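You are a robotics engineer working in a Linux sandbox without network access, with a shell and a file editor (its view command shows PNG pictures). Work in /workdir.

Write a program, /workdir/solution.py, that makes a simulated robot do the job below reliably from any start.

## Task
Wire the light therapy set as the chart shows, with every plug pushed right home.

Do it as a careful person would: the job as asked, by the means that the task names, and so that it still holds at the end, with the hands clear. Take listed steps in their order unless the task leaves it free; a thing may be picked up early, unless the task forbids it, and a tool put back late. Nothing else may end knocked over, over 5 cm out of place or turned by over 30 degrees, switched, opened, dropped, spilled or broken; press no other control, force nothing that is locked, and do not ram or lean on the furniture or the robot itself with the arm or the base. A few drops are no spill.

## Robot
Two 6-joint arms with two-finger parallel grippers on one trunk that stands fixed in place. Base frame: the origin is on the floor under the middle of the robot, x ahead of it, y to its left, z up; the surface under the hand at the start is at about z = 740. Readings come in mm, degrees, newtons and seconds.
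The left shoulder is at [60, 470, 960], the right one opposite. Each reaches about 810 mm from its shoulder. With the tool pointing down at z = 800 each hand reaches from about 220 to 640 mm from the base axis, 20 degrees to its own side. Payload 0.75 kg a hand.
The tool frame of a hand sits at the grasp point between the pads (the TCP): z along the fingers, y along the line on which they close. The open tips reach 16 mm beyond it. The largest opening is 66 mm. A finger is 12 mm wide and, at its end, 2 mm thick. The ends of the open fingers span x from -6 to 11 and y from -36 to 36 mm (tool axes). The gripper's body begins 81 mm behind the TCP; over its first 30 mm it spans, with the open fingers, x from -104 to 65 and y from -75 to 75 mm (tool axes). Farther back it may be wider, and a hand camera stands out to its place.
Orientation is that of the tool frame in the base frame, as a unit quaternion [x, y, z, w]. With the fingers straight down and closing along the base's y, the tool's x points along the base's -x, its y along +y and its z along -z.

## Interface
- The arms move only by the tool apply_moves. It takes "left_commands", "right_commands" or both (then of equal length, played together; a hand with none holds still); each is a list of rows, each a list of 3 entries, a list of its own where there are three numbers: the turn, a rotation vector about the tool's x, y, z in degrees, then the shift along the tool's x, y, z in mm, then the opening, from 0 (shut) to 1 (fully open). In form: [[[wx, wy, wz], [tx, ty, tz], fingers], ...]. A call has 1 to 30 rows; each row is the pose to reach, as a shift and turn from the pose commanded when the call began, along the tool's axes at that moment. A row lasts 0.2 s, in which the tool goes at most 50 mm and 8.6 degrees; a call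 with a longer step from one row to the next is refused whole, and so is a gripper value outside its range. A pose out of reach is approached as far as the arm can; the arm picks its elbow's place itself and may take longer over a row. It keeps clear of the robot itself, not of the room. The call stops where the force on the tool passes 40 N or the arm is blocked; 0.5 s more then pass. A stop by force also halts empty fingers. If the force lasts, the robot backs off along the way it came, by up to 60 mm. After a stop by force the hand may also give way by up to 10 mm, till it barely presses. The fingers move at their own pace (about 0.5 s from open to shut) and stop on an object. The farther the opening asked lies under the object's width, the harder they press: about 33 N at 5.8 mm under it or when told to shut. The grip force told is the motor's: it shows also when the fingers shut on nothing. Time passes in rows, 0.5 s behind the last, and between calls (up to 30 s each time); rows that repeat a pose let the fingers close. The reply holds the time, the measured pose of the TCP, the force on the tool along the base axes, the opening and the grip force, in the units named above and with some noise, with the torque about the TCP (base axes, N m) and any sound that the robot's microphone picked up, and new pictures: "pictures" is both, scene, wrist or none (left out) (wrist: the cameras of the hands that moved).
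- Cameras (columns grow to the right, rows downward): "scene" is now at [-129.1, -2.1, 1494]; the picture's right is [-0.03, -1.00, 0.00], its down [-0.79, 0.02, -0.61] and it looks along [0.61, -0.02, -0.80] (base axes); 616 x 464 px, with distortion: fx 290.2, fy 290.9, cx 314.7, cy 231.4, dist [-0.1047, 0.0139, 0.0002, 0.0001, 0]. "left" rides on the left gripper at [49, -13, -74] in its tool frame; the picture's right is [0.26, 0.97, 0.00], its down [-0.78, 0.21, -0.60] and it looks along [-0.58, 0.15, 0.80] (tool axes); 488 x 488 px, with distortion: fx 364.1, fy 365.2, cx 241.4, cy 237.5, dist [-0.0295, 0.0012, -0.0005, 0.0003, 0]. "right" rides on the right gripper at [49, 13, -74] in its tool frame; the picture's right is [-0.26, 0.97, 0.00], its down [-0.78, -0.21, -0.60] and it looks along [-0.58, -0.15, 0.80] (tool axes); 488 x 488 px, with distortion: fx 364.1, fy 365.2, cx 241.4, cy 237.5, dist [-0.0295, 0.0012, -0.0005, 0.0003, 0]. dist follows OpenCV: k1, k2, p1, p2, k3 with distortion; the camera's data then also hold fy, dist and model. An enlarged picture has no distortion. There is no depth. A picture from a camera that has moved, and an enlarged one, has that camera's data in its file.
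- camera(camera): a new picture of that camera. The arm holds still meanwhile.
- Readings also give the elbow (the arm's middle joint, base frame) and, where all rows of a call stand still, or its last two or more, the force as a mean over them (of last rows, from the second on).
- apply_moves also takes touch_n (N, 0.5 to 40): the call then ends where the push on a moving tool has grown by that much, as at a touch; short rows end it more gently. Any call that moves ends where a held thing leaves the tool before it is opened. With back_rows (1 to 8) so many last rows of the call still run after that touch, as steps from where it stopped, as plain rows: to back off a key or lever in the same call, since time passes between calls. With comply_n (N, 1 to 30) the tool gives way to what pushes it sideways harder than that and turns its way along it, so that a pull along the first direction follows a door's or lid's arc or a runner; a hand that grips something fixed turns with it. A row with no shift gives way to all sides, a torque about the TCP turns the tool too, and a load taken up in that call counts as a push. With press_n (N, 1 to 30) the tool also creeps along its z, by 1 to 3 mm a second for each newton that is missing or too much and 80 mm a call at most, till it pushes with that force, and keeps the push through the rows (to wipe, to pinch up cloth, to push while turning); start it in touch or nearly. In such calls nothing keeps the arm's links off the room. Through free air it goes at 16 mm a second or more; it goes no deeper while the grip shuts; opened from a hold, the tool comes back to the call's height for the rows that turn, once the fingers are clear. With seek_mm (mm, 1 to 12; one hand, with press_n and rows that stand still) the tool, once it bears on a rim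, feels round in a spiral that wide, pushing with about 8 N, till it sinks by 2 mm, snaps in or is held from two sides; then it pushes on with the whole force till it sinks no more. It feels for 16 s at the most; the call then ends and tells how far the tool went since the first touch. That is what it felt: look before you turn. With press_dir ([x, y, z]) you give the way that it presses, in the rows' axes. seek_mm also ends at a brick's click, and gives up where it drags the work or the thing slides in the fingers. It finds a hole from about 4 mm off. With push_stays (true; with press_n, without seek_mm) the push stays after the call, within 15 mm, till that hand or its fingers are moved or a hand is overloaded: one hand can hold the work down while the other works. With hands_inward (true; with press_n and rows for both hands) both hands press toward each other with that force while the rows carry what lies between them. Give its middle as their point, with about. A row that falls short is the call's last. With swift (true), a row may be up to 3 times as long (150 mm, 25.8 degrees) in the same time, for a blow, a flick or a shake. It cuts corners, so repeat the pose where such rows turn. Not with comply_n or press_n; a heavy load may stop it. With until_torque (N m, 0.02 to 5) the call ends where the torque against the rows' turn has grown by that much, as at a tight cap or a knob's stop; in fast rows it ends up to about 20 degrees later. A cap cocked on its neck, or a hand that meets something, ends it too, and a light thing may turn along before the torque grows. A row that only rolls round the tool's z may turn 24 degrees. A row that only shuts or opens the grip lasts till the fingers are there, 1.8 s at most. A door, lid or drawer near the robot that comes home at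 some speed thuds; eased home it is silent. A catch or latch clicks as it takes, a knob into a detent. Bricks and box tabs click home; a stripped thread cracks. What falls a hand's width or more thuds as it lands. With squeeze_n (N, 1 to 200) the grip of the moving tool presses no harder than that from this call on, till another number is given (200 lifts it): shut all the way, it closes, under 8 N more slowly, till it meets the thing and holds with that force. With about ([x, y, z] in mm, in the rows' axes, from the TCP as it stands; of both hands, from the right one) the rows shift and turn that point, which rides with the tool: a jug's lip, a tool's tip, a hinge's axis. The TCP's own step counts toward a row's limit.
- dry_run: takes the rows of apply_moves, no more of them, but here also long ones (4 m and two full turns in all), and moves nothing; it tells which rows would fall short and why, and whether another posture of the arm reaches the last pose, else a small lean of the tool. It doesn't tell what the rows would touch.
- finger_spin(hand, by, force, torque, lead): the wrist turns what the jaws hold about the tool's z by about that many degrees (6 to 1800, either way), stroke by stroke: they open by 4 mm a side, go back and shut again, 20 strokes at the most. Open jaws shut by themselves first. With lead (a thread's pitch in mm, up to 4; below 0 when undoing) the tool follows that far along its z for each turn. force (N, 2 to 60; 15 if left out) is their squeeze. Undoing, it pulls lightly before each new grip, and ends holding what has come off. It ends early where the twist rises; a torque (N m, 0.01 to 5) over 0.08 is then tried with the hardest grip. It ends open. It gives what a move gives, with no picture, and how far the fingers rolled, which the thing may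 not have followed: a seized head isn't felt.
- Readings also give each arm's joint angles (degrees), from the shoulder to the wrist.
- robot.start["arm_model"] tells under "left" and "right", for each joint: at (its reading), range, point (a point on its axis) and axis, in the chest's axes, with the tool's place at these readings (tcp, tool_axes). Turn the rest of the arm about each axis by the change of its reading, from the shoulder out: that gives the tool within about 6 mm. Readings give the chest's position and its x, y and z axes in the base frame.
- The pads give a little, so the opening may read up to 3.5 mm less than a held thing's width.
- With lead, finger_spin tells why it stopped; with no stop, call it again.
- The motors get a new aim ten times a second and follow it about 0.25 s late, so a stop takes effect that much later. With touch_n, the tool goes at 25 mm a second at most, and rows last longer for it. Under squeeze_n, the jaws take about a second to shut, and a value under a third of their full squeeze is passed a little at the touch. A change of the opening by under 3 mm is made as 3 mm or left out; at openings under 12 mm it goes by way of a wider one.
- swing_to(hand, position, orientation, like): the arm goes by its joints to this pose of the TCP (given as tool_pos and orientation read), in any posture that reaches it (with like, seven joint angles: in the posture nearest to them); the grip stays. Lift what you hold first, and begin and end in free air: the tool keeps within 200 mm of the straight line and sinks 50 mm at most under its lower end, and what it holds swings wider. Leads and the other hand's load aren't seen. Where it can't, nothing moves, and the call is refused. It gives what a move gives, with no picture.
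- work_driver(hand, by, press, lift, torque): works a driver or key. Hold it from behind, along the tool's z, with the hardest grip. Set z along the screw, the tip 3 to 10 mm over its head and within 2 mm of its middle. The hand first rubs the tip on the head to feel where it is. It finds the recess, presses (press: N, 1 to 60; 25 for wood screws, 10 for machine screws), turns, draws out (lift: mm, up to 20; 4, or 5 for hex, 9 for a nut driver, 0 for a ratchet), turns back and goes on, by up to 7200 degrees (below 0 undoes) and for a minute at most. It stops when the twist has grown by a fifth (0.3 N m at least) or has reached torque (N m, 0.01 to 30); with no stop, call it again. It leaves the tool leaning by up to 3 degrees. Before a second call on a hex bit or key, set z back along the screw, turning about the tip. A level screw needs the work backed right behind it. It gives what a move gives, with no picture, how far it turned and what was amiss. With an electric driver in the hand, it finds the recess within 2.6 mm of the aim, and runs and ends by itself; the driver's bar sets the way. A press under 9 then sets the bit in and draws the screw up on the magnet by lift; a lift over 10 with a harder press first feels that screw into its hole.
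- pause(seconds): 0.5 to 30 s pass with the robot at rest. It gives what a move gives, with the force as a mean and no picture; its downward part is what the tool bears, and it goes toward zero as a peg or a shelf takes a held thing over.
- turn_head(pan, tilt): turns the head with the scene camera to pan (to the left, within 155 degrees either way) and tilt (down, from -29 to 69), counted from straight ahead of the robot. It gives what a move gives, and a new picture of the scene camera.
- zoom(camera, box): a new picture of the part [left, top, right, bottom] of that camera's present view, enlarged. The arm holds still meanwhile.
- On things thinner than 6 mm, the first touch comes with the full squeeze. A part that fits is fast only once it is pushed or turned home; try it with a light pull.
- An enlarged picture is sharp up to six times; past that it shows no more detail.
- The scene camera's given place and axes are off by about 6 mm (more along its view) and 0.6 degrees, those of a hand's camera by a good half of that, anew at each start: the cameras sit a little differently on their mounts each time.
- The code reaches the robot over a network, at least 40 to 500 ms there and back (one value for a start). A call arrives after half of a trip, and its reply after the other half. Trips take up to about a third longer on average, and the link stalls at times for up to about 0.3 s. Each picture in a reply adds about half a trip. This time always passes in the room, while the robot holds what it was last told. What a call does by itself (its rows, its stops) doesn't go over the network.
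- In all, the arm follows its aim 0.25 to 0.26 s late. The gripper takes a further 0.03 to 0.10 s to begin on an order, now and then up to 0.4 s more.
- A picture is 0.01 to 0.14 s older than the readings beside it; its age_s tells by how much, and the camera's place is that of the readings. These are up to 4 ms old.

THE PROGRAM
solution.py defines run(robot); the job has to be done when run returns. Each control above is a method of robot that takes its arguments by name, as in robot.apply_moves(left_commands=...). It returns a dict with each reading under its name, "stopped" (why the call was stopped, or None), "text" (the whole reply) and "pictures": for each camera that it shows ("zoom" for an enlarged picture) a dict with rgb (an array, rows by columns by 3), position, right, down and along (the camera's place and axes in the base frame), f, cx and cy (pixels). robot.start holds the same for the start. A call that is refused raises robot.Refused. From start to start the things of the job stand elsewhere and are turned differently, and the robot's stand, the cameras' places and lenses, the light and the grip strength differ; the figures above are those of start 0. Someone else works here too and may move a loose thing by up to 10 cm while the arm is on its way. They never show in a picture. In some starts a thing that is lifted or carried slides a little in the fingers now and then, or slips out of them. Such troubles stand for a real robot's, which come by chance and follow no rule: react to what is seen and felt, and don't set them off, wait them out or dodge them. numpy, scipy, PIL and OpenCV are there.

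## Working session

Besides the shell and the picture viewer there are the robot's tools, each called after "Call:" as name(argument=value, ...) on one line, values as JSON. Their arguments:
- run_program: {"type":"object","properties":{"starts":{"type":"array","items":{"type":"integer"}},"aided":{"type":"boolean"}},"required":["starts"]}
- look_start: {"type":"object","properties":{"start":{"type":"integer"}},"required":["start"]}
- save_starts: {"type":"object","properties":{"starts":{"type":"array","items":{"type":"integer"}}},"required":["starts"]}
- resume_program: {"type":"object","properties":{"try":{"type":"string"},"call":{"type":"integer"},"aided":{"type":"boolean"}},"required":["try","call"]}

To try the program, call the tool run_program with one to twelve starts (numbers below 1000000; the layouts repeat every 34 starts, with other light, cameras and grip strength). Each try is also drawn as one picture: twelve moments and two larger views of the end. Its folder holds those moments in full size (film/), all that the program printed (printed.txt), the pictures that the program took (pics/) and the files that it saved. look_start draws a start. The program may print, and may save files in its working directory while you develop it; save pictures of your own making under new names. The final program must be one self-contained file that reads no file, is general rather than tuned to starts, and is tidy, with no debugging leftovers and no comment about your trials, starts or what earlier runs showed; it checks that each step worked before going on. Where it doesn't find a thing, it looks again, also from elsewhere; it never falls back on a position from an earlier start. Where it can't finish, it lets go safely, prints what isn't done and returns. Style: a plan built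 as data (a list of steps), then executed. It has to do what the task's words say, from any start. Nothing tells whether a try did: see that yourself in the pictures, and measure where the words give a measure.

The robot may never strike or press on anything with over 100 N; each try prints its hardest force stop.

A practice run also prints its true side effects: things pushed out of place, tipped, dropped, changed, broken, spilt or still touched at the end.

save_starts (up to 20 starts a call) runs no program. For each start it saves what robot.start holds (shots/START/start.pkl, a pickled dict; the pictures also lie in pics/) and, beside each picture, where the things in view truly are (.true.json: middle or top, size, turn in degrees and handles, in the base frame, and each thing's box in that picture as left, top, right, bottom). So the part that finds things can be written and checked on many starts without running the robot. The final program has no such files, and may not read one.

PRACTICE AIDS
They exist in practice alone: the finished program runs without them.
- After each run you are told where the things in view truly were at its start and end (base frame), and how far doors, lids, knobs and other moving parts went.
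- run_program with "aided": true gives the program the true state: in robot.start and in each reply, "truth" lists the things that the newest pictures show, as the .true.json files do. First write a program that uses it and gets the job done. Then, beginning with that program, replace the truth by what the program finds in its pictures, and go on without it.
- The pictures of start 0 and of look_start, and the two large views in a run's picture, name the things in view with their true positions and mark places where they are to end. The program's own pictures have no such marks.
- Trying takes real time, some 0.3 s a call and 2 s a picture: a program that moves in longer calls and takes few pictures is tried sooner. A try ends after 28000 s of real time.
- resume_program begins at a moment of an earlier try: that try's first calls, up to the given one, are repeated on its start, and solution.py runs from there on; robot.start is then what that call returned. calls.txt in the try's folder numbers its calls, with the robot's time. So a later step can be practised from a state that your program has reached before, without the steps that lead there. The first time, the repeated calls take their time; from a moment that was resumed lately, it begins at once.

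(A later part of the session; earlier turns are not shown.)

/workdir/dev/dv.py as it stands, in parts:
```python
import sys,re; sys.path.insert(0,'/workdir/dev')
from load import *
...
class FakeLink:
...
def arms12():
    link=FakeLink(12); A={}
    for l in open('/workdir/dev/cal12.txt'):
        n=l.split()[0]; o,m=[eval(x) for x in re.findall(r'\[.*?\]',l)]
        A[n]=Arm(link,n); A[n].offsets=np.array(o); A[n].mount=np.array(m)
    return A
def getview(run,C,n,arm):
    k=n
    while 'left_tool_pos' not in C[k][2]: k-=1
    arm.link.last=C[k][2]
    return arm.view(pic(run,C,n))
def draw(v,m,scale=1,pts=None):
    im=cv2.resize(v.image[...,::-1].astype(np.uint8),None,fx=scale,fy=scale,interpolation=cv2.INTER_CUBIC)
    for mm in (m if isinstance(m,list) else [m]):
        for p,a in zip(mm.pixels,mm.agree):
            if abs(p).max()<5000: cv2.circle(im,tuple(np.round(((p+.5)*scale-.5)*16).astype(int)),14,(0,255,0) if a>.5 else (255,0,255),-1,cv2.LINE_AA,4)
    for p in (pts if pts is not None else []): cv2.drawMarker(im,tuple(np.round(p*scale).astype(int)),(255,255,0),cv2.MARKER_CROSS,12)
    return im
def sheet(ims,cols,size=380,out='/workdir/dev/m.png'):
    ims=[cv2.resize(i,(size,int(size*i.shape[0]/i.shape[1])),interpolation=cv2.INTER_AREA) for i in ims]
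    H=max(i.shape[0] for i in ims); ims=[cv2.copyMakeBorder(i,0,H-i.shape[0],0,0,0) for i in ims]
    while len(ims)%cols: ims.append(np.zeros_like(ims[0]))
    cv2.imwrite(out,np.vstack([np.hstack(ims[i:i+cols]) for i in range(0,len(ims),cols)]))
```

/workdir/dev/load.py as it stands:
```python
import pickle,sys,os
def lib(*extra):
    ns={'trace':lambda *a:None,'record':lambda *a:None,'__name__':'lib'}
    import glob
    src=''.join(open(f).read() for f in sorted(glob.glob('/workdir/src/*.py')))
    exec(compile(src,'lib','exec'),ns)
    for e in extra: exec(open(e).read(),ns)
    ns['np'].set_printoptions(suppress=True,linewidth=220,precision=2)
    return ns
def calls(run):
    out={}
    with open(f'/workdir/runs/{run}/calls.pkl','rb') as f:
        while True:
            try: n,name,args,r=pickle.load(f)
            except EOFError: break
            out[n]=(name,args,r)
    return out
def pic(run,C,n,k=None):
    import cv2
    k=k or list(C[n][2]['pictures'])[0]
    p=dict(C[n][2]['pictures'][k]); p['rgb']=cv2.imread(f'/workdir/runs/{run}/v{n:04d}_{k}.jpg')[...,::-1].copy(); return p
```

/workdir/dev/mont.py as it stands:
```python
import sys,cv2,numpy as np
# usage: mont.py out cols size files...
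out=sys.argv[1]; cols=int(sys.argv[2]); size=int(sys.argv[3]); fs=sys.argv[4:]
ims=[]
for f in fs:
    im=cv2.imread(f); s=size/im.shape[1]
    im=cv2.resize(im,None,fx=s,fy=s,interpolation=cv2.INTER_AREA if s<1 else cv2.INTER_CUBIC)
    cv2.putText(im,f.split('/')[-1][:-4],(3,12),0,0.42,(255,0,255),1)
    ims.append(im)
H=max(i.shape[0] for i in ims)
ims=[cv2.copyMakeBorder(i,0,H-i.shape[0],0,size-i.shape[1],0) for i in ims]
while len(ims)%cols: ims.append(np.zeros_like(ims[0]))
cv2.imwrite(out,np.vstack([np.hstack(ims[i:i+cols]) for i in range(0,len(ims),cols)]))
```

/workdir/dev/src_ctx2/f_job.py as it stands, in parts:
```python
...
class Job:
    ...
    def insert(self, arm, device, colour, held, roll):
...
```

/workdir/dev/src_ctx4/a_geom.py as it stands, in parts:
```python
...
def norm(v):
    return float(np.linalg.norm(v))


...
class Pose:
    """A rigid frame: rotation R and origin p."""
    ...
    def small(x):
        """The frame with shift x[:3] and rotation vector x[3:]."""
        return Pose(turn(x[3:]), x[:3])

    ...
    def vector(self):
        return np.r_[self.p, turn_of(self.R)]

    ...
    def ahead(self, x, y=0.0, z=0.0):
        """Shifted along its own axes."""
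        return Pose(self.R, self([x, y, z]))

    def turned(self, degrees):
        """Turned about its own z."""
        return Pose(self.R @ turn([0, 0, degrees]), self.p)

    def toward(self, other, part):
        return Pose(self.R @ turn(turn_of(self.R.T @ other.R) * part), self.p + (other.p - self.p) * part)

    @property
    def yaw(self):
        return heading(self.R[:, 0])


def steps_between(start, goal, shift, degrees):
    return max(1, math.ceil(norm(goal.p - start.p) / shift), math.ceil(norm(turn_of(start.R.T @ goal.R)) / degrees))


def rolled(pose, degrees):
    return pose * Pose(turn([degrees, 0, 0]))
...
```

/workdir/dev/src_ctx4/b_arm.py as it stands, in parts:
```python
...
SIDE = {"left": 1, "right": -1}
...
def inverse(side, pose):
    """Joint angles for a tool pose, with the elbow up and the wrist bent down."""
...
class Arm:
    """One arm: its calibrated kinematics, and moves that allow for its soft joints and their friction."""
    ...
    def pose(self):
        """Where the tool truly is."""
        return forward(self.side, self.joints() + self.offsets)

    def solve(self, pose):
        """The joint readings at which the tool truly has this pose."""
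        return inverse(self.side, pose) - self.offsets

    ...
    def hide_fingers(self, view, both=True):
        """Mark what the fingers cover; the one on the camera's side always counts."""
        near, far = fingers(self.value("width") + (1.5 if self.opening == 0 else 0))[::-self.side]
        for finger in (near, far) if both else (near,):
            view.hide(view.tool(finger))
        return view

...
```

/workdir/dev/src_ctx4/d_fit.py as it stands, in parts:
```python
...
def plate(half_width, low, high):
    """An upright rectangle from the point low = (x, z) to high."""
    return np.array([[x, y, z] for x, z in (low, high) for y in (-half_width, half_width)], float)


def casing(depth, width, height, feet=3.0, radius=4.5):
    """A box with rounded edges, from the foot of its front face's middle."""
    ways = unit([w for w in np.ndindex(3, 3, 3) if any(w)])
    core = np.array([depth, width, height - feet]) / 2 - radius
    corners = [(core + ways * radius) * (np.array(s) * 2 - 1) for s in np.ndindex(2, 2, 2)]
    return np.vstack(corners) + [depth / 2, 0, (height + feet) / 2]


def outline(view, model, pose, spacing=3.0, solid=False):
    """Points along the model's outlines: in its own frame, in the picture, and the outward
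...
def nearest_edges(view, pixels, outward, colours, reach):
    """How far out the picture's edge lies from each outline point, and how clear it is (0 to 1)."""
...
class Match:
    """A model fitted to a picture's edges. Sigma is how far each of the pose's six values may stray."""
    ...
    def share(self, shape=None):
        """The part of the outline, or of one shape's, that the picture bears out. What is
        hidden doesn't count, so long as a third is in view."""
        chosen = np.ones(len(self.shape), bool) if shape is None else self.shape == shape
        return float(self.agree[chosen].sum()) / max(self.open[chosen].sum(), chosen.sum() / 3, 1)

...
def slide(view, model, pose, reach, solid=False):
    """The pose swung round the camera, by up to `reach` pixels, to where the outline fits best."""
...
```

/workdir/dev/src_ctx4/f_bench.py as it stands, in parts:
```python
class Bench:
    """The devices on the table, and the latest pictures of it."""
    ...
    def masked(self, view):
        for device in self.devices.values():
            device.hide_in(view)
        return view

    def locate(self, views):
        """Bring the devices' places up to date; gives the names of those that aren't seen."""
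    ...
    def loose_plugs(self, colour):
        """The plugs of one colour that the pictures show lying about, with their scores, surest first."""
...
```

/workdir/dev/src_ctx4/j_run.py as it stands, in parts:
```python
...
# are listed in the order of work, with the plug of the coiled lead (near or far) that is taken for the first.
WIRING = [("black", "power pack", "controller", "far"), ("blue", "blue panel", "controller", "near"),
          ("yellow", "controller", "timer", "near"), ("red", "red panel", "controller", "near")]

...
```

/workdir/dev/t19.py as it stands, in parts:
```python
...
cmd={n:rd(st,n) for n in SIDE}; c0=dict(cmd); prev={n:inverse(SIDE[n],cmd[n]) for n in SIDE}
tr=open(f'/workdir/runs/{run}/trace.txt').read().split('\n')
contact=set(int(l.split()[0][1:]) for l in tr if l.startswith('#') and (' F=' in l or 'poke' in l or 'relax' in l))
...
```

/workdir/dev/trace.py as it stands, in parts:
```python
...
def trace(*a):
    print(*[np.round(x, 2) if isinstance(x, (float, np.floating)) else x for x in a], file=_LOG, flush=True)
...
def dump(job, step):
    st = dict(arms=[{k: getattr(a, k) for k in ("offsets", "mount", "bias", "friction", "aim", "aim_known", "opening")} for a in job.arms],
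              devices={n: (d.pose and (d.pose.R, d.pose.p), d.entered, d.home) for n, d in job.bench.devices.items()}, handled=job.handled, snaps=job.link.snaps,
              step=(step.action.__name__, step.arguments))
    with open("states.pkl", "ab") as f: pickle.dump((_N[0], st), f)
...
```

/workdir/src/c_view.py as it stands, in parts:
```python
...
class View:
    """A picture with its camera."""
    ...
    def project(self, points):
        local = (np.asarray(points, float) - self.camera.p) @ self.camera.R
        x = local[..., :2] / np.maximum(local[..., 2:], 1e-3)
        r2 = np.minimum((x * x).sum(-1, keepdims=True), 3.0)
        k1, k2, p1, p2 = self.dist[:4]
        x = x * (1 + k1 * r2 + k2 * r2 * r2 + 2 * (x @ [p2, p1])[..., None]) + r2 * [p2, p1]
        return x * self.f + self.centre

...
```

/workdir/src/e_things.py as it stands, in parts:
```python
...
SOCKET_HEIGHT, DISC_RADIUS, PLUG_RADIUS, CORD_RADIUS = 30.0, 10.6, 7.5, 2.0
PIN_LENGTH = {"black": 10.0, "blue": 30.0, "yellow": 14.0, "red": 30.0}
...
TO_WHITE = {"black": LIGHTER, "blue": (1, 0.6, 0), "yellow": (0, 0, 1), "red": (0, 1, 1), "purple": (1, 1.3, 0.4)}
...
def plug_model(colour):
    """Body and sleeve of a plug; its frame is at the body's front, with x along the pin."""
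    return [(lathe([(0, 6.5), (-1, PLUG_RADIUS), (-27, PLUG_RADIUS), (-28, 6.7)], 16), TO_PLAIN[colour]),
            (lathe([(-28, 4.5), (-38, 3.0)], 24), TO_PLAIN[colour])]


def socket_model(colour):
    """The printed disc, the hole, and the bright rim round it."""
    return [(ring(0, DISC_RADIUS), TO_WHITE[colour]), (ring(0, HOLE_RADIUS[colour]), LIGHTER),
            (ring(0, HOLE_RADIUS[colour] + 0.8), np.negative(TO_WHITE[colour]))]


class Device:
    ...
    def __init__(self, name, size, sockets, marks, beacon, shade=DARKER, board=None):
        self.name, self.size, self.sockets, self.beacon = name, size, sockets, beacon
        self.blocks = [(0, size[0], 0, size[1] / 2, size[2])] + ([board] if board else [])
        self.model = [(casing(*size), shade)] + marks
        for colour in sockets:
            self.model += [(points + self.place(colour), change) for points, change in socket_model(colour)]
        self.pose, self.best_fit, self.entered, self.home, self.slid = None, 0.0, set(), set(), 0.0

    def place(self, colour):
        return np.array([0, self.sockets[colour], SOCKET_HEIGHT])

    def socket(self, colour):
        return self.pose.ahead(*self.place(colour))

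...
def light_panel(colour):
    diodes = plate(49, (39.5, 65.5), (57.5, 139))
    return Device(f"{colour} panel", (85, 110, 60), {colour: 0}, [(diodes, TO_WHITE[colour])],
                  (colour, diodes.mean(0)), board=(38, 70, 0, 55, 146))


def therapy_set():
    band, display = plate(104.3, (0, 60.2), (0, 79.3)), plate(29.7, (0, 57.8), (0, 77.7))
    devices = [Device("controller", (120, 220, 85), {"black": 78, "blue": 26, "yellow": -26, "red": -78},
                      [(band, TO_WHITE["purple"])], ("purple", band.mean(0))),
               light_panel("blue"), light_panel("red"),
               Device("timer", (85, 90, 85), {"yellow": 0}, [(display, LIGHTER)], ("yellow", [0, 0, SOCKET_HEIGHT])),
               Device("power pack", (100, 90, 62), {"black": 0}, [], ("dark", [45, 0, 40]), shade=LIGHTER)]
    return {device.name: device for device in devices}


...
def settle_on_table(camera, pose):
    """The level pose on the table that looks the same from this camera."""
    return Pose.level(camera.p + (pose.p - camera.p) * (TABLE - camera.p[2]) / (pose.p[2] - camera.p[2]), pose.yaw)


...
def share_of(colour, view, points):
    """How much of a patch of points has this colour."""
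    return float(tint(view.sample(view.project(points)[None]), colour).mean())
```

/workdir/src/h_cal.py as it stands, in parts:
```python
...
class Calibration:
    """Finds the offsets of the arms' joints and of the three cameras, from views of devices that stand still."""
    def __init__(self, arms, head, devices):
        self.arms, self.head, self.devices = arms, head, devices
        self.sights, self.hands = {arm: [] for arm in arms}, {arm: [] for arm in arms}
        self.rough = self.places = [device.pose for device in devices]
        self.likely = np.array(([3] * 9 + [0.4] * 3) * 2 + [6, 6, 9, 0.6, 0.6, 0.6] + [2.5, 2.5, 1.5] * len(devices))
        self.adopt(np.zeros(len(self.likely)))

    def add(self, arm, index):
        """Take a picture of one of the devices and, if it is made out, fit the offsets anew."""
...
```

```bash
cd /workdir && cat > dev/t41.py <<'E'
"""joint calibration replay; pickles results to dev/cal/RUN.pkl"""
import sys,os,time; sys.path.insert(0,'/workdir/dev')
from dv import *
os.makedirs('/workdir/dev/cal',exist_ok=True)
TN={'controller':'light controller','blue panel':'blue light panel','red panel':'red light panel','timer':'session timer','power pack':'power pack'}
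def truth(C,upto):
    T={}
    for n in range(1,upto):
        for t in C[n][2].get('truth',[]):
            if 'centre' in t: T[t['name']]=t
    return T
for run in sys.argv[1:]:
    t0=time.time(); C=calls(run); start=int(run.split('start')[1])
    link=FakeLink(start%34); arms=[Arm(link,n) for n in SIDE]
    lines=open(f'runs/{run}/trace.txt').read().split('\n')
    end=next(int(l.split()[-2]) for l in lines if l.startswith('STEP connect'))
    names=[re.match(r'cal ([a-z ]+) \d',l)[1] for l in lines if l.startswith('cal ')]
    cams=[n for n in range(1,end+1) if C[n][0]=='camera']
    bench=Bench(); z=[n for n in range(1,end) if C[n][0]=='zoom'][:3]
    views=[View(pic(run,C,n)) for n in z]; bench.locate(views)
    T=truth(C,end)
    def errs():
        out=[]
        for k,d in bench.devices.items():
            t=next(v for kk,v in T.items() if all(w in kk for w in k.split()) and 'plug' not in kk and 'lead' not in kk)
            out.append(d.pose([d.size[0]/2,0,0])[:2]-t['centre'][:2])
        return np.round(out).astype(int).tolist()
    e0=errs()
    order=['controller','power pack','timer']
    cal=Calibration(arms,views[0].camera,[bench.devices[k] for k in order])
    for n,name in zip(cams,names):
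        arm=next(a for a in arms if a.name==C[n][1]['camera'])
        arm.look=lambda arm=arm,n=n:getview(run,C,n,arm)
        cal.add(arm,order.index(name))
    views=[View(pic(run,C,n)) for n in z]
    for v in views: v.camera=v.camera*cal.head_mount
    bench.locate(views)
    pe=[]
    bench.views=[bench.masked(v) for v in views]
    for c in PIN_LENGTH:
        for s,p in bench.loose_plugs(c):
            q=p([(PIN_LENGTH[c]-38)/2,0,0]); pe.append(min(((q-t['centre'])[:2] for n in z for t in C[n][2]['truth'] if t['name']==c+' plug'),key=norm))
    print(run,len(cams),[len(s) for s in cal.sights.values()],'before',e0,'after',errs(),'plugs',np.mean(pe,0).round(),'res',cal.values[30:].round(1),round(time.time()-t0),flush=True)
    pickle.dump(cal.values,open(f'dev/cal/{run}.pkl','wb'))
E
(OMP_NUM_THREADS=1 python3 dev/t41.py 018_start{3,5,8,9,13,16} > /tmp/a.txt 2>&1 &
OMP_NUM_THREADS=1 python3 dev/t41.py 018_start{18,20,23,25,28,33} > /tmp/b.txt 2>&1; wait); cat /tmp/a.txt /tmp/b.txt
```

```text
018_start3 19 [10, 9] before [[12, -14], [11, -13], [13, -18], [16, -19], [10, -13]] after [[1, 2], [0, 1], [0, 1], [2, 1], [2, 2]] plugs [2. 2.] res [ 1.1  0.5 -0.5 -0.6  0.2 -0.1 -0.6  0.1 -1.1] 21
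018_start5 20 [10, 10] before [[2, -8], [0, -7], [5, -11], [7, -17], [-1, -6]] after [[2, 3], [0, 4], [3, 3], [5, 2], [0, 5]] plugs [1. 2.] res [ 0.5 -0.7 -0.5  0.1 -0.5 -0.  -0.   1.5  1.1] 20
018_start8 18 [9, 9] before [[-14, 2], [-17, 0], [-16, 4], [-14, 4], [-16, -1]] after [[2, 2], [-1, 2], [2, 2], [4, 0], [0, 3]] plugs [1. 0.] res [ 0.3 -0.7  0.2  0.1 -0.1  1.  -0.1  0.5  0.3] 19
018_start9 20 [10, 10] before [[4, -11], [6, -10], [1, -11], [1, -13], [8, -8]] after [[-2, 7], [-6, 8], [-1, 8], [3, 7], [-7, 7]] plugs [-2.  5.] res [ 1.5  0.2  0.3 -1.4 -0.3  0.7  0.   0.4  0.5] 18
018_start13 18 [9, 9] before [[-1, -9], [-3, -8], [-1, -10], [1, -12], [-3, -9]] after [[-3, -8], [-1, -8], [-7, -6], [-7, -7], [2, -8]] plugs [-1. -5.] res [ 0.1 -0.2 -0.7  0.4 -0.3 -0.2 -0.4  0.5 -0.4] 18
018_start16 20 [10, 10] before [[4, 4], [4, 5], [0, 5], [1, 7], [6, 5]] after [[1, 6], [-2, 7], [0, 7], [3, 6], [-3, 6]] plugs [-0.  4.] res [ 1.6  0.6  0.6 -1.4  0.3  0.5 -0.3 -0.9  0.2] 19
018_start18 19 [10, 9] before [[3, -10], [6, -8], [0, -11], [-1, -13], [9, -7]] after [[8, -1], [7, -1], [6, -1], [8, -2], [10, 0]] plugs [ 7. -0.] res [ 1.2  0.9  0.3 -0.3 -1.5  0.4  0.   1.  -0.4] 20
018_start20 18 [9, 9] before [[-11, 5], [-13, 3], [-11, 6], [-9, 8], [-15, 2]] after [[4, 1], [4, 1], [3, 1], [4, 1], [5, 3]] plugs [3. 1.] res [ 0.7  0.2 -0.   0.1 -0.2 -0.2 -0.5 -0.4  0.2] 17
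018_start23 20 [10, 10] before [[9, -6], [12, -2], [8, -8], [8, -10], [12, 1]] after [[-3, -1], [-4, -2], [-5, -1], [-3, -1], [-3, -1]] plugs [-3. -2.] res [ 0.1  0.5  0.3  0.1 -1.   1.1 -0.1  0.3  1. ] 18
018_start25 19 [9, 10] before [[-13, -5], [-16, -8], [-13, -4], [-11, -3], [-14, -9]] after [[4, -1], [3, 0], [3, -1], [5, -1], [5, 1]] plugs [ 3. -0.] res [ 0.1 -0.1 -0.   0.2 -0.1 -0.2  0.1  0.3  0.2] 19
018_start28 18 [9, 9] before [[3, 1], [-1, -1], [2, 3], [4, 4], [1, -2]] after [[4, 0], [3, -1], [2, 0], [4, 0], [5, 0]] plugs [5. 0.] res [ 0.1 -0.5  0.1  0.1  1.1 -0.9 -0.2 -0.6  0. ] 17
018_start33 18 [9, 9] before [[3, 26], [5, 29], [1, 28], [0, 30], [8, 33]] after [[5, -4], [5, -4], [1, -2], [2, -3], [9, -3]] plugs [ 5. -2.] res [ 0.5 -0.1  0.8 -0.2 -0.8  0.2 -0.3 -0.   0.2] 20
```

```bash
cd /workdir && python3 - <<'E'
def sub(f,a,b):
    s=open(f).read(); assert s.count(a)==1,(f,a,s.count(a)); open(f,'w').write(s.replace(a,b))
sub('src/h_cal.py','[6, 6, 9, 0.6, 0.6, 0.6]','[6, 6, 9, 1, 1, 1]')
sub('src/e_things.py','''        self.model = [(casing(*size), shade)] + marks
        for colour in sockets:
            self.model += [(points + self.place(colour), change) for points, change in socket_model(colour)]
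''','''        self.shapes = [(casing(*size), shade)] + marks
''')
sub('src/e_things.py','''    def place(self, colour):
        return np.array([0, self.sockets[colour], SOCKET_HEIGHT])
''','''    @property
    def model(self):
        """Its shapes, with its empty sockets and the bodies of the plugs that are home."""
        parts = {colour: socket_model(colour) for colour in self.sockets if colour not in self.entered}
        parts.update({colour: plug_model(colour)[:1] for colour in self.home})
        return self.shapes + [(points + self.place(colour), change) for colour in parts for points, change in parts[colour]]

    def place(self, colour):
        return np.array([0, self.sockets[colour], SOCKET_HEIGHT])
''')
E
(OMP_NUM_THREADS=1 python3 dev/t41.py 018_start{3,5,8,9,13,16} > /tmp/a.txt 2>&1 &
OMP_NUM_THREADS=1 python3 dev/t41.py 018_start{18,20,23,25,28,33} > /tmp/b.txt 2>&1; wait); cat /tmp/a.txt /tmp/b.txt | sed 's/before.*after//'
cat > dev/t42.py <<'E'
"""collect inspect cases: (run, view call, device, colour, entered, home, corrected scene guess)"""
import sys; sys.path.insert(0,'/workdir/dev')
from dv import *
def states(run):
    out={}
    with open(f'/workdir/runs/{run}/states.pkl','rb') as f:
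        while True:
            try: n,st=pickle.load(f)
            except EOFError: return out
            out[n]=st
def setup(run):
    C=calls(run); link=FakeLink(int(run.split('start')[1])%34); arms=[Arm(link,n) for n in SIDE]
    x=pickle.load(open(f'/workdir/dev/cal/{run}.pkl','rb'))
    for arm,p in zip(arms,x[:24].reshape(2,12)): arm.offsets,arm.mount=p[:6],p[6:]
    return C,{a.name:a for a in arms},Pose.small(x[24:30])
def scene_views(run,C,n,hm):
    z=[k for k in range(1,n) if C[k][0]=='zoom' and C[k][1]['camera']=='scene'][-3:]
    vs=[View(pic(run,C,k)) for k in z]
    for v in vs: v.camera=v.camera*hm
    return z[-1],vs
if __name__=='__main__':
  for run in sys.argv[1:]:
    C,A,hm=setup(run); S=states(run); bench=Bench(); cases=[]; lastz=None
    L=open(f'runs/{run}/trace.txt').read().split('\n'); n=0; seen=set()
    for i,l in enumerate(L):
        if l.startswith('STEP'):
            n=int(l.split()[-2]); arg=re.findall(r"'([\w ]+)'",l); st=S[n]
            for k,d in bench.devices.items(): d.entered,d.home=set(st['devices'][k][1]),set(st['devices'][k][2])
        m=re.match(r'\s+leads (\d+)',l)
        if m: n=int(m[1])
        if 'heard: snap' in l and len(arg)>1: bench.devices[arg[0]].entered.add(arg[1]); bench.devices[arg[0]].home.add(arg[1])
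        if l.startswith('inspect'):
            k=n+1; assert C[k][0]=='camera',(run,k,C[k][0])
            d=bench.devices[arg[0]]
            key=(tuple(arg[:2]),tuple(sorted(d.entered)),len(arg))
            if key in seen: continue
            seen.add(key)
            z,vs=scene_views(run,C,k,hm)
            if z!=lastz: bench.locate(vs); lastz=z
            cases.append((k,arg[0],arg[1],set(d.entered),set(d.home),{kk:(dd.pose.R,dd.pose.p) for kk,dd in bench.devices.items()}))
    pickle.dump(cases,open(f'dev/cal/{run}_insp.pkl','wb')); print(run,len(cases),flush=True)
E
(OMP_NUM_THREADS=1 python3 dev/t42.py 018_start{3,5,8,9,13,16} > /tmp/a.txt 2>&1 &
OMP_NUM_THREADS=1 python3 dev/t42.py 018_start{18,20,23,25,28,33} > /tmp/b.txt 2>&1; wait); cat /tmp/a.txt /tmp/b.txt
```

```text
018_start3 19 [10, 9]  [[1, 1], [0, 1], [0, 1], [2, 2], [1, 2]] plugs [2. 1.] res [ 1.   0.7 -0.6 -0.7 -0.  -0.1 -0.4 -0.  -1.1] 21
018_start5 20 [10, 10]  [[2, 3], [0, 4], [3, 3], [4, 2], [1, 5]] plugs [  1. -10.] res [ 0.5 -0.6 -0.6 -0.  -0.7 -0.1  0.1  1.3  1.1] 21
018_start8 18 [9, 9]  [[2, 2], [-1, 2], [2, 2], [4, 0], [0, 3]] plugs [1. 0.] res [ 0.2 -0.7  0.2  0.1 -0.1  1.  -0.3  0.4  0.3] 19
018_start9 20 [10, 10]  [[-2, 8], [-6, 8], [0, 9], [3, 7], [-7, 8]] plugs [-2.  5.] res [ 1.5  0.2  0.2 -0.9 -0.3  0.5 -0.4  0.3  0.4] 19
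018_start13 18 [9, 9]  [[-3, -8], [0, -8], [-7, -7], [-8, -7], [3, -8]] plugs [-1. -5.] res [ 0.1 -0.1 -0.6  0.1 -0.2 -0.2 -0.   0.4 -0.4] 19
018_start16 20 [10, 10]  [[1, 6], [-2, 7], [0, 7], [4, 7], [-3, 6]] plugs [-0.  4.] res [ 1.7  0.6  0.6 -1.1  0.3  0.4 -0.6 -1.   0.1] 19
018_start18 19 [10, 9]  [[8, -1], [7, 0], [6, 0], [8, -1], [9, 0]] plugs [ 8. -0.] res [ 1.2  0.9  0.2 -0.  -1.5  0.4 -0.3  0.8 -0.5] 21
018_start20 18 [9, 9]  [[4, 1], [4, 1], [3, 0], [4, 0], [5, 2]] plugs [3. 1.] res [ 0.7  0.2  0.  -0.1  0.  -0.2 -0.4 -0.4  0.3] 18
018_start23 20 [10, 10]  [[-4, -1], [-4, -2], [-5, -1], [-3, 0], [-3, -1]] plugs [-3. -2.] res [ 0.1  0.5  0.3  0.3 -1.   1.  -0.2  0.3  1. ] 19
018_start25 19 [9, 10]  [[4, -1], [3, 0], [3, -1], [5, -1], [6, 1]] plugs [ 3. -0.] res [ 0.1 -0.1 -0.   0.1 -0.1 -0.2  0.   0.2  0.2] 20
018_start28 18 [9, 9]  [[4, 0], [3, -1], [2, 0], [4, 0], [5, 0]] plugs [5. 0.] res [ 0.1 -0.5  0.1 -0.   1.1 -0.9 -0.1 -0.5  0.1] 18
018_start33 18 [9, 9]  [[5, -4], [5, -4], [1, -3], [2, -3], [9, -3]] plugs [ 5. -2.] res [ 0.5 -0.3  0.9 -0.1 -0.5  0.3 -0.4  0.2  0.3] 20
018_start3 24
018_start5 24
018_start8 24
018_start9 24
018_start13 21
018_start16 24
018_start18 24
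018_start20 22
018_start23 23
018_start25 23
018_start28 24
018_start33 24
```

```bash
cd /workdir && cat > dev/t43.py <<'E'
import sys; sys.path.insert(0,'/workdir/dev')
from t42 import *
SIG=(4,4,2,0.5,0.5,1.5)
def fit(view,d):
    g=d.pose
    starts=[g,settle_on_table(view.camera,slide(view,d.model,g,25))]
    return [Match(view,d.model,s,SIG,(12,8,5,3,2,2),prior=g) for s in starts]
R=[]
for run in sys.argv[2:]:
    C,A,hm=setup(run); bench=Bench()
    for k,name,colour,ent,home,poses in pickle.load(open(f'dev/cal/{run}_insp.pkl','rb')):
        arm=A[C[k][1]['camera']]; d=bench.devices[name]; d.pose=Pose(*poses[name]); d.entered,d.home=ent,home
        view=arm.hide_fingers(getview(run,C,k,arm))
        ms=fit(view,d); m=max(ms,key=Match.support)
        gap=None
        e=(d.pose.inverse()*m.pose).vector()
        s0=d.socket(colour); d.pose=m.pose; socket=d.socket(colour); es=s0.inverse()(socket.p)
        f=None
        if colour in ent:
            f=max((Match(view, plug_model(colour), socket.ahead(-gap), (3, 1, 1, 0.1, 3, 2), (6, 4, 3, 2, 2), solid=True) for gap in np.arange(0, PIN_LENGTH[colour], 3.0)), key=lambda match: match.agree.sum())
            filled = share_of(colour, view, f.pose([(x, y, 0) for x in range(-34, -10, 2) for y in (-2, 0, 2)]))
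            gap=(-socket.inverse()(f.pose.p)[0],f.share(),filled)
        R.append((run,k,name,colour,[x.share() for x in ms],es,e[3:],gap,draw(view,[m]+([f] if f else []))))
pickle.dump(R,open(sys.argv[1],'wb'))
E
(OMP_NUM_THREADS=1 python3 dev/t43.py /tmp/a.pkl 018_start{3,5,8,9,13,16} > /tmp/a.txt 2>&1 &
OMP_NUM_THREADS=1 python3 dev/t43.py /tmp/b.pkl 018_start{18,20,23,25,28,33} > /tmp/b.txt 2>&1; wait); cat /tmp/a.txt /tmp/b.txt
cat > dev/t44.py <<'E'
import sys; sys.path.insert(0,'/workdir/dev')
from dv import *
R=pickle.load(open('/tmp/a.pkl','rb'))+pickle.load(open('/tmp/b.pkl','rb'))
for name in therapy_set():
    r=[x for x in R if x[2]==name]
    sh=np.array([x[4] for x in r]); es=np.array([x[5] for x in r]); er=np.array([x[6] for x in r])
    print(name,len(r),'share min/med',sh.min(0),np.median(sh,0),'best min',sh.max(1).min().round(2),'err mean',es.mean(0),'sd',es.std(0),'max',abs(es).max(0),'rot sd',er.std(0))
for c in PIN_LENGTH:
    g=np.array([x[7] for x in R if x[3]==c and x[7]]); print(c,len(g),'gap',np.percentile(g[:,0],[0,5,50,95,100]),'share',np.percentile(g[:,1],[0,5,50]),'filled',np.percentile(g[:,2],[0,5,50]))
bad=sorted(R,key=lambda x:max(x[4]))[:6]+sorted([x for x in R if x[7]],key=lambda x:-abs(x[7][0]))[:6]
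for x in bad: print(x[:4],np.round(x[4],2),x[5],x[7] and np.round(x[7],2))
sheet([x[8] for x in bad],4,440)
E
python3 dev/t44.py
```

```text
controller 143 share min/med [0.63 0.63] [0.82 0.82] best min 0.63 err mean [0.72 0.07 0.09] sd [0.76 0.56 0.34] max [2.82 1.55 0.95] rot sd [0.08 0.15 0.24]
blue panel 32 share min/med [0.45 0.45] [0.55 0.55] best min 0.45 err mean [0.54 0.1  0.08] sd [0.77 0.66 1.12] max [2.2  1.41 2.21] rot sd [0.21 0.49 0.6 ]
red panel 36 share min/med [0.47 0.47] [0.55 0.55] best min 0.47 err mean [ 0.84 -0.37 -0.17] sd [0.61 0.85 0.94] max [1.8  4.17 2.06] rot sd [0.11 0.51 0.58]
timer 35 share min/med [0.83 0.83] [0.89 0.89] best min 0.83 err mean [-0.02  0.52  0.67] sd [0.8  1.9  0.64] max [ 2.37 10.64  1.98] rot sd [0.09 0.09 1.81]
power pack 35 share min/med [0.57 0.57] [0.73 0.73] best min 0.57 err mean [-0.02  0.05 -0.05] sd [0.81 0.89 0.9 ] max [2.01 2.77 2.03] rot sd [0.09 0.09 0.41]
black 46 gap [-1.76 -1.69  0.5   1.35  1.97] share [0.38 0.41 0.49] filled [0.75 1.   1.  ]
blue 44 gap [-3.13 -2.16 -0.2   1.    1.16] share [0.61 0.68 0.73] filled [1. 1. 1.]
yellow 46 gap [-1.7  -0.51  0.72  1.31  1.45] share [0.65 0.67 0.74] filled [0.97 1.   1.  ]
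red 46 gap [-3.33 -2.3  -0.55  0.83  0.91] share [0.62 0.68 0.74] filled [1. 1. 1.]
('018_start23', 435, 'blue panel', 'blue') [0.45 0.45] [ 0.62 -1.11  0.79] [-0.23  0.69  1.  ]
('018_start33', 526, 'blue panel', 'blue') [0.47 0.47] [ 1.5  -1.26 -0.59] [-2.15  0.73  1.  ]
('018_start25', 586, 'red panel', 'red') [0.47 0.47] [ 0.66  0.59 -0.46] [-2.42  0.72  1.  ]
('018_start9', 589, 'red panel', 'red') [0.48 0.47] [ 1.29 -0.22 -0.85] [-1.05  0.78  1.  ]
('018_start18', 443, 'red panel', 'red') [0.5 0.5] [ 1.54  0.89 -1.25] [-1.81  0.75  1.  ]
('018_start18', 502, 'red panel', 'red') [0.5 0.5] [ 0.53  0.87 -0.06] [-2.3   0.68  1.  ]
('018_start25', 514, 'red panel', 'red') [0.57 0.57] [ 0.11 -0.03 -0.57] [-3.33  0.75  1.  ]
('018_start18', 489, 'blue panel', 'blue') [0.56 0.56] [ 1.6  -0.34 -0.83] [-3.13  0.71  1.  ]
('018_start18', 197, 'blue panel', 'blue') [0.57 0.57] [ 1.63 -0.38 -1.12] [-3.05  0.7   1.  ]
('018_start25', 586, 'red panel', 'red') [0.47 0.47] [ 0.66  0.59 -0.46] [-2.42  0.72  1.  ]
('018_start18', 502, 'red panel', 'red') [0.5 0.5] [ 0.53  0.87 -0.06] [-2.3   0.68  1.  ]
('018_start3', 571, 'red panel', 'red') [0.52 0.52] [ 0.4  -0.19 -0.75] [-2.29  0.72  1.  ]
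```

View /workdir/dev/m.png

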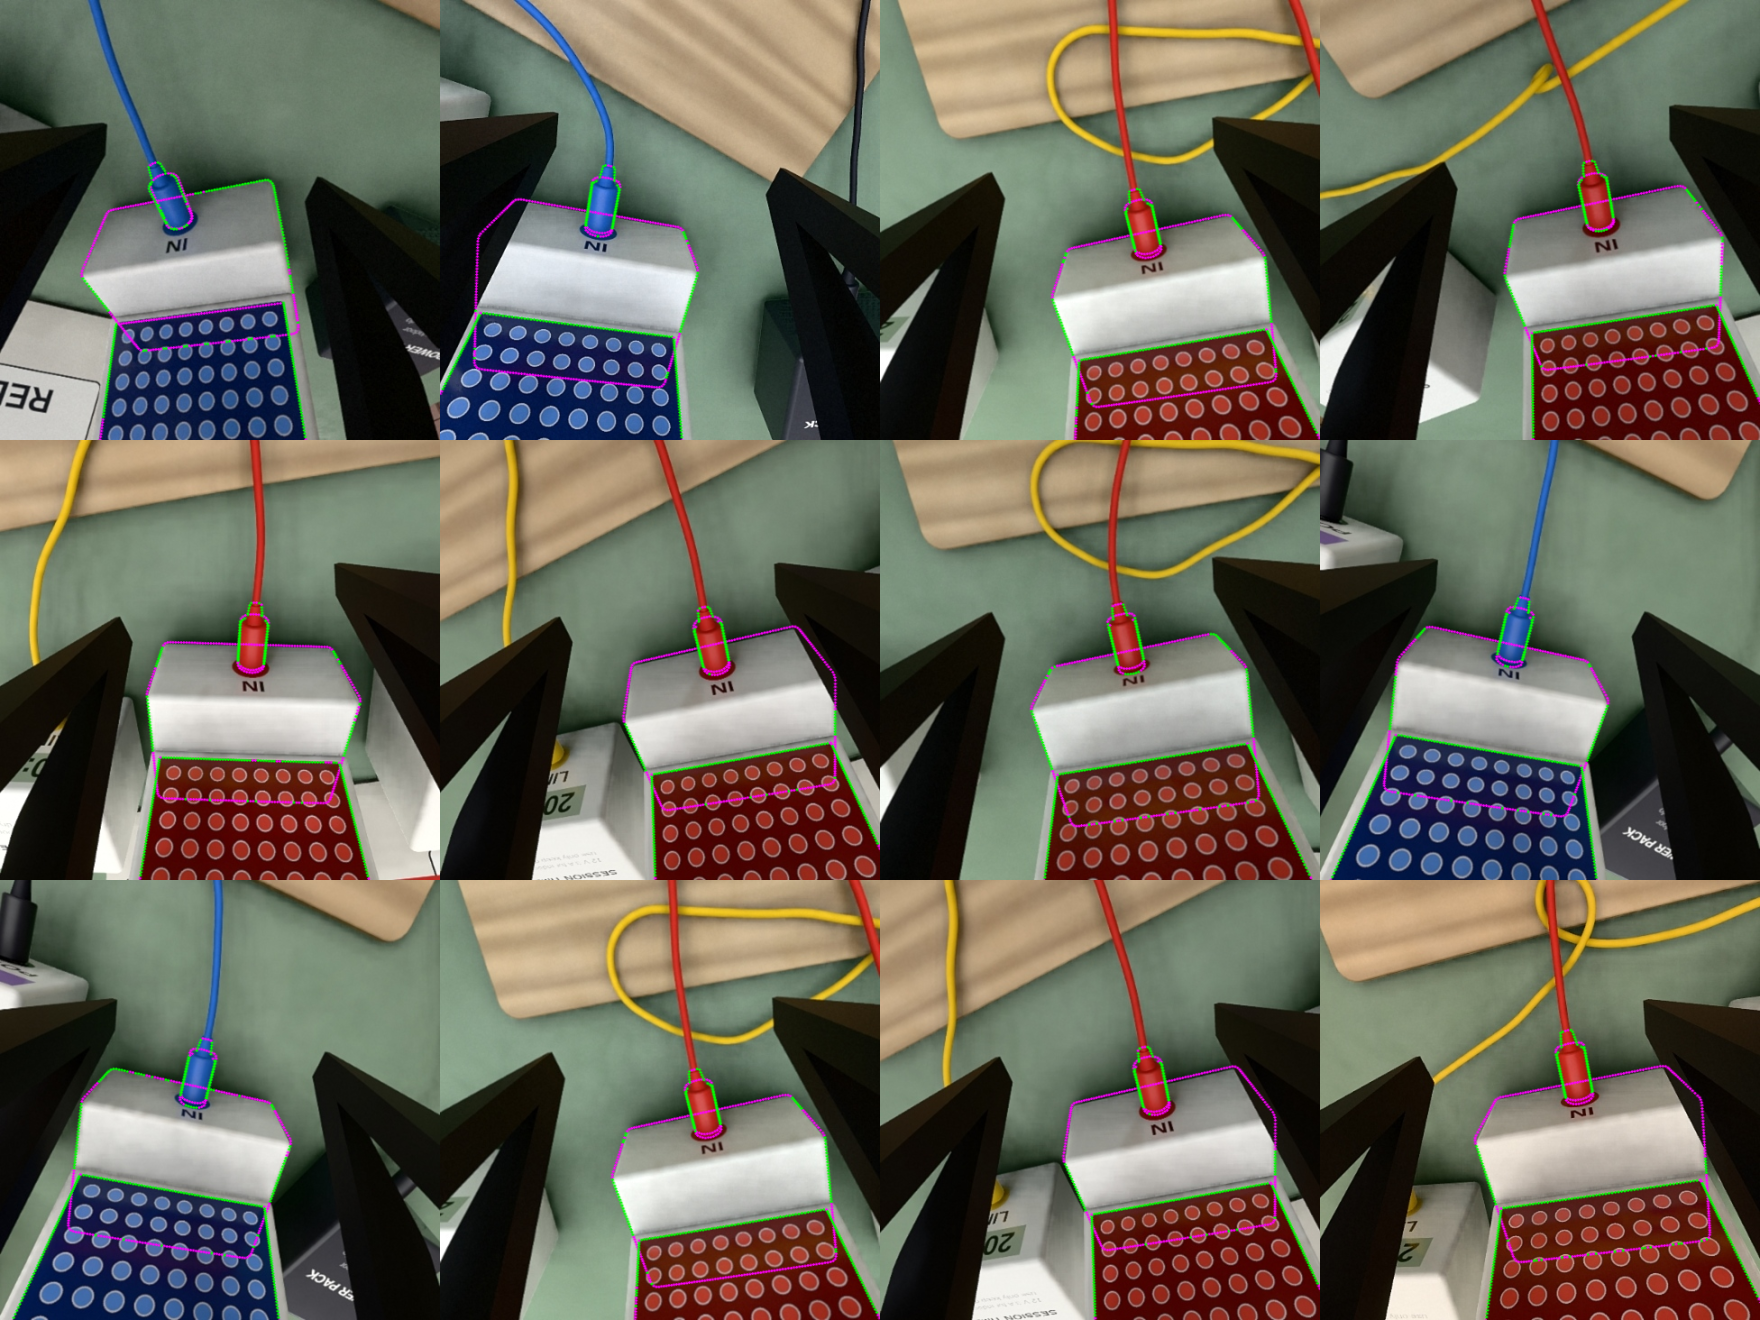

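```bash
cd /workdir && cat > dev/t45.py <<'E'
import sys; sys.path.insert(0,'/workdir/dev')
from t42 import *
from scipy.optimize import minimize
R=pickle.load(open('/tmp/a.pkl','rb'))+pickle.load(open('/tmp/b.pkl','rb'))
for x in R:
    if norm(x[5])>3: print(x[:4],x[5],x[6])
V=[]
for run in ['018_start%d'%s for s in (3,5,8,9,13,16,18,20,23,25,28,33)]:
    C,A,hm=setup(run)
    for k,name,colour,ent,home,poses in pickle.load(open(f'dev/cal/{run}_insp.pkl','rb')):
        if 'panel' in name:
            arm=A[C[k][1]['camera']]; view=arm.hide_fingers(getview(run,C,k,arm))
            d=therapy_set()[name]; d.pose=Pose(*poses[name]); d.entered,d.home=ent,home
            # pose from everything but the plate
            m=Match(view,d.model[:1]+d.model[2:],d.pose,(2,2,0.7,0.2,0.2,1),(6,4,3,2,2))
            V.append((view,m.pose,colour))
def data(p):
    out=[]
    for view,pose,colour in V:
        pts,pix,outw,col,_=outline(view,[(plate(p[0],p[1:3],p[3:5]),TO_WHITE[colour])],pose)
        off,clear=nearest_edges(view,pix,outw,col,5); out.append((pts,pix,outw,off,clear))
    return out
p=np.array([49,39.5,65.5,57.5,139.])
for it in range(4):
    J=[];y=[];w=[]
    for (view,pose,_),(pts,pix,outw,off,clear) in zip(V,data(p)):
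        t=(pts[:,2]-p[2])/(p[4]-p[2]); ds=[np.c_[0*t,pts[:,1]/p[0],0*t],np.c_[1-t,0*t,0*t],np.c_[0*t,0*t,1-t],np.c_[t,0*t,0*t],np.c_[0*t,0*t,t]]
        J.append(np.array([((view.project(pose(pts+.01*d))-pix)*outw).sum(1)/.01 for d in ds]).T); y.append(off); w.append(clear/(1+(off/2)**2))
    J,y,w=np.vstack(J),np.concatenate(y),np.concatenate(w)
    H=J.T@(J*w[:,None]); step=np.linalg.solve(H+30*np.eye(5),J.T@(w*y)); p=p+step; print(p,np.sqrt((w*y*y).sum()/w.sum()),np.sqrt(np.diag(np.linalg.inv(H)))*5)
E
python3 dev/t45.py
```

```text
('018_start13', 1031, 'timer', 'yellow') [-2.37 10.64  1.34] [  0.2    0.25 -10.85]
('018_start23', 616, 'red panel', 'red') [ 0.47 -4.17 -1.33] [-0.21 -1.44  2.34]
[ 49.55  38.3   64.54  55.34 139.57] 2.4682620836503033 [0.09 0.2  0.17 0.7  1.41]
[ 49.44  38.23  64.54  54.44 139.78] 0.38720051787084586 [   0.06    0.12    0.11 1641.45 7225.88]
[ 49.41  38.22  64.55  54.26 139.82] 0.3551760781349486 [   0.06    0.11    0.1  1559.2  7239.11]
[ 49.41  38.22  64.55  54.23 139.83] 0.3541051610194043 [   0.06    0.11    0.1  1545.51 7254.13]
```

```bash
cd /workdir && python3 - <<'E'
def sub(f,a,b):
    s=open(f).read(); assert s.count(a)==1,(f,a,s.count(a)); open(f,'w').write(s.replace(a,b))
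sub('src/e_things.py','plate(49, (39.5, 65.5), (57.5, 139))','plate(49.4, (38.2, 64.5), (54.4, 140.5))')
sub('src/e_things.py','''        """Its shapes, with its empty sockets and the bodies of the plugs that are home."""
        parts = {colour: socket_model(colour) for colour in self.sockets if colour not in self.entered}
''','''        """Its shapes, with what shows of its sockets and the bodies of the plugs that are home."""
        parts = {colour: socket_model(colour)[:1 if colour in self.entered else 3] for colour in self.sockets}
''')
E
python3 - <<'E'
import glob,re,subprocess
fs=[]
for d in sorted(glob.glob('/workdir/runs/018*')):
    L=open(d+'/trace.txt').read().split('\n')
    for i,l in enumerate(L):
        if l.startswith('watch') and float(l.split()[1])<.24: fs.append((d+'/'+L[i+1].strip(' []')+'.jpg',l))
fs=fs[::2][:12]
for f in fs: print(f[0][-22:],f[1])
subprocess.run(['python3','dev/mont.py','dev/m.png','4','400']+[f[0] for f in fs])
E
awk '/^STEP/{on=($(NF-1)>=255 && $(NF-1)<343)} on' runs/018_start9/trace.txt | grep -v -E "leads|survey|candidate" | cut -c1-190 | tail -42
```

```text
/018_start13/s0849.jpg watch 0.22 [-0.04 -0.95 -1.1   0.07  0.05  0.08]
/018_start13/s0855.jpg watch 0.22 [ 0.07 -0.7  -0.72  0.05  0.03  0.01]
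/018_start23/s0656.jpg watch 0.22 [ 0.04  0.11  0.13  0.   -0.    0.08]
/018_start33/s0344.jpg watch 0.22 [ 0.48 -0.03 -0.47  0.   -0.01  0.82]
/018_start33/s0354.jpg watch 0.17 [-3.99 -0.31  2.32 -0.09 -0.    0.53]
/018_start33/s0507.jpg watch 0.16 [-0.62  0.1   0.32 -0.02  0.    0.23]
/018_start33/s0513.jpg watch 0.14 [-0.23 -0.09  0.05 -0.01 -0.01  0.36]
/018_start33/s0624.jpg watch 0.07 [10.77 -0.1   0.58  0.01  0.   -0.15]
/018_start33/s0632.jpg watch 0.06 [ 7.78  0.53  0.27  0.01 -0.   -0.12]
/018_start33/s0638.jpg watch 0.07 [10.45 -0.79  0.14  0.02  0.01 -0.17]
s/018_start8/s0268.jpg watch 0.2 [ 2.4  -0.38 -1.27  0.02  0.05  0.4 ]
s/018_start8/s0412.jpg watch 0.21 [ 2.74 -0.61 -1.19  0.05  0.    0.24]
STEP connect ('controller', 'yellow', 'near') 311 576.1
inspect controller 0.81 [-14.41   4.65  -0.07  -0.03   0.05   0.71] [520.18  54.74 739.93]
  gap 0.86 1.0 [-0.73  0.03 -0.27 -0.   -0.07  0.32]
  [s0317]
close 0.81 [518.01  29.28 770.52] [-0.39  0.37  0.64  0.   -0.44  0.29]
  [s0320]
down -10.07 [-0.13 -0.22  0.52] [-7.5, 8.0, 3.7]
shut 13.6 [0.21 0.   0.23]
watch 0.7 [-0.24  0.28  0.26 -0.18  0.05 -0.15]
  [s0325]
#326 F=4.0 16 -16 tip [13.8   0.36  0.2 ] tilt [0.08 0.07] F [-11.   9.   3.] [('yellow plu', [517, 33, 770]), ('light cont', [590, 57, 782])]
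#327 F=4.5 16 -16 tip [13.96  0.32  0.14] tilt [-0.29 -0.02] F [-11.   9.   3.] [('yellow plu', [517, 34, 770]), ('light cont', [590, 57, 782])]
watch 0.67 [-0.17  0.54  0.13 -0.15  0.05 -0.09]
  [s0328]
#329 F=5.5 16 -16 tip [13.99  0.18 -0.04] tilt [-0.2  -0.18] F [-15.  11.   4.] [('yellow plu', [517, 34, 770]), ('light cont', [590, 57, 782])]
#330 F=6.5 16 -16 tip [14.03  0.3   0.06] tilt [-0.07 -0.07] F [-16.  10.   3.] [('yellow plu', [517, 34, 770]), ('light cont', [590, 57, 782])]
watch 0.67 [-0.15  0.31 -0.1  -0.13  0.04 -0.08]
  [s0331]
#332 F=7.5 16 -16 tip [14.06  0.16  0.01] tilt [0.01 0.07] F [-18.  12.   5.] [('yellow plu', [517, 34, 770]), ('light cont', [590, 57, 782])]
#333 F=8.5 16 -16 tip [14.12  0.19 -0.2 ] tilt [-0.16  0.  ] F [-16.   9.   5.] [('yellow plu', [517, 34, 770]), ('light cont', [590, 57, 782])]
watch 0.68 [ 0.02  0.28 -0.38 -0.14  0.04 -0.07]
  [s0334]
#335 F=9.5 16 -16 tip [14.11  0.17 -0.15] tilt [-0.16  0.1 ] F [-19.  12.   4.] [('yellow plu', [517, 34, 770]), ('light cont', [590, 57, 782])]
#336 F=10.5 16 -16 tip [14.07  0.16 -0.18] tilt [-0.25  0.22] F [-20.  10.   4.] [('yellow plu', [517, 34, 770]), ('light cont', [590, 57, 782])]
watch 0.69 [-0.19  0.32  0.12 -0.14  0.04 -0.07]
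  [s0337]
#338 F=11.5 16 -16 tip [14.03  0.12  0.  ] tilt [-0.07 -0.06] F [-19.  10.   5.] [('yellow plu', [517, 34, 770]), ('light cont', [590, 57, 782])]
inspect controller 0.82 [ 0.37 -0.97 -0.6  -0.04 -0.09 -0.04] [520.31  54.74 739.61]
  gap 0.81 1.0 [-0.28  0.    0.06 -0.    0.41  0.17]
  [s0343]
RESULT controller yellow False 0.28 [('yellow plu', [517, 34, 770]), ('light cont', [590, 57, 782])]
```

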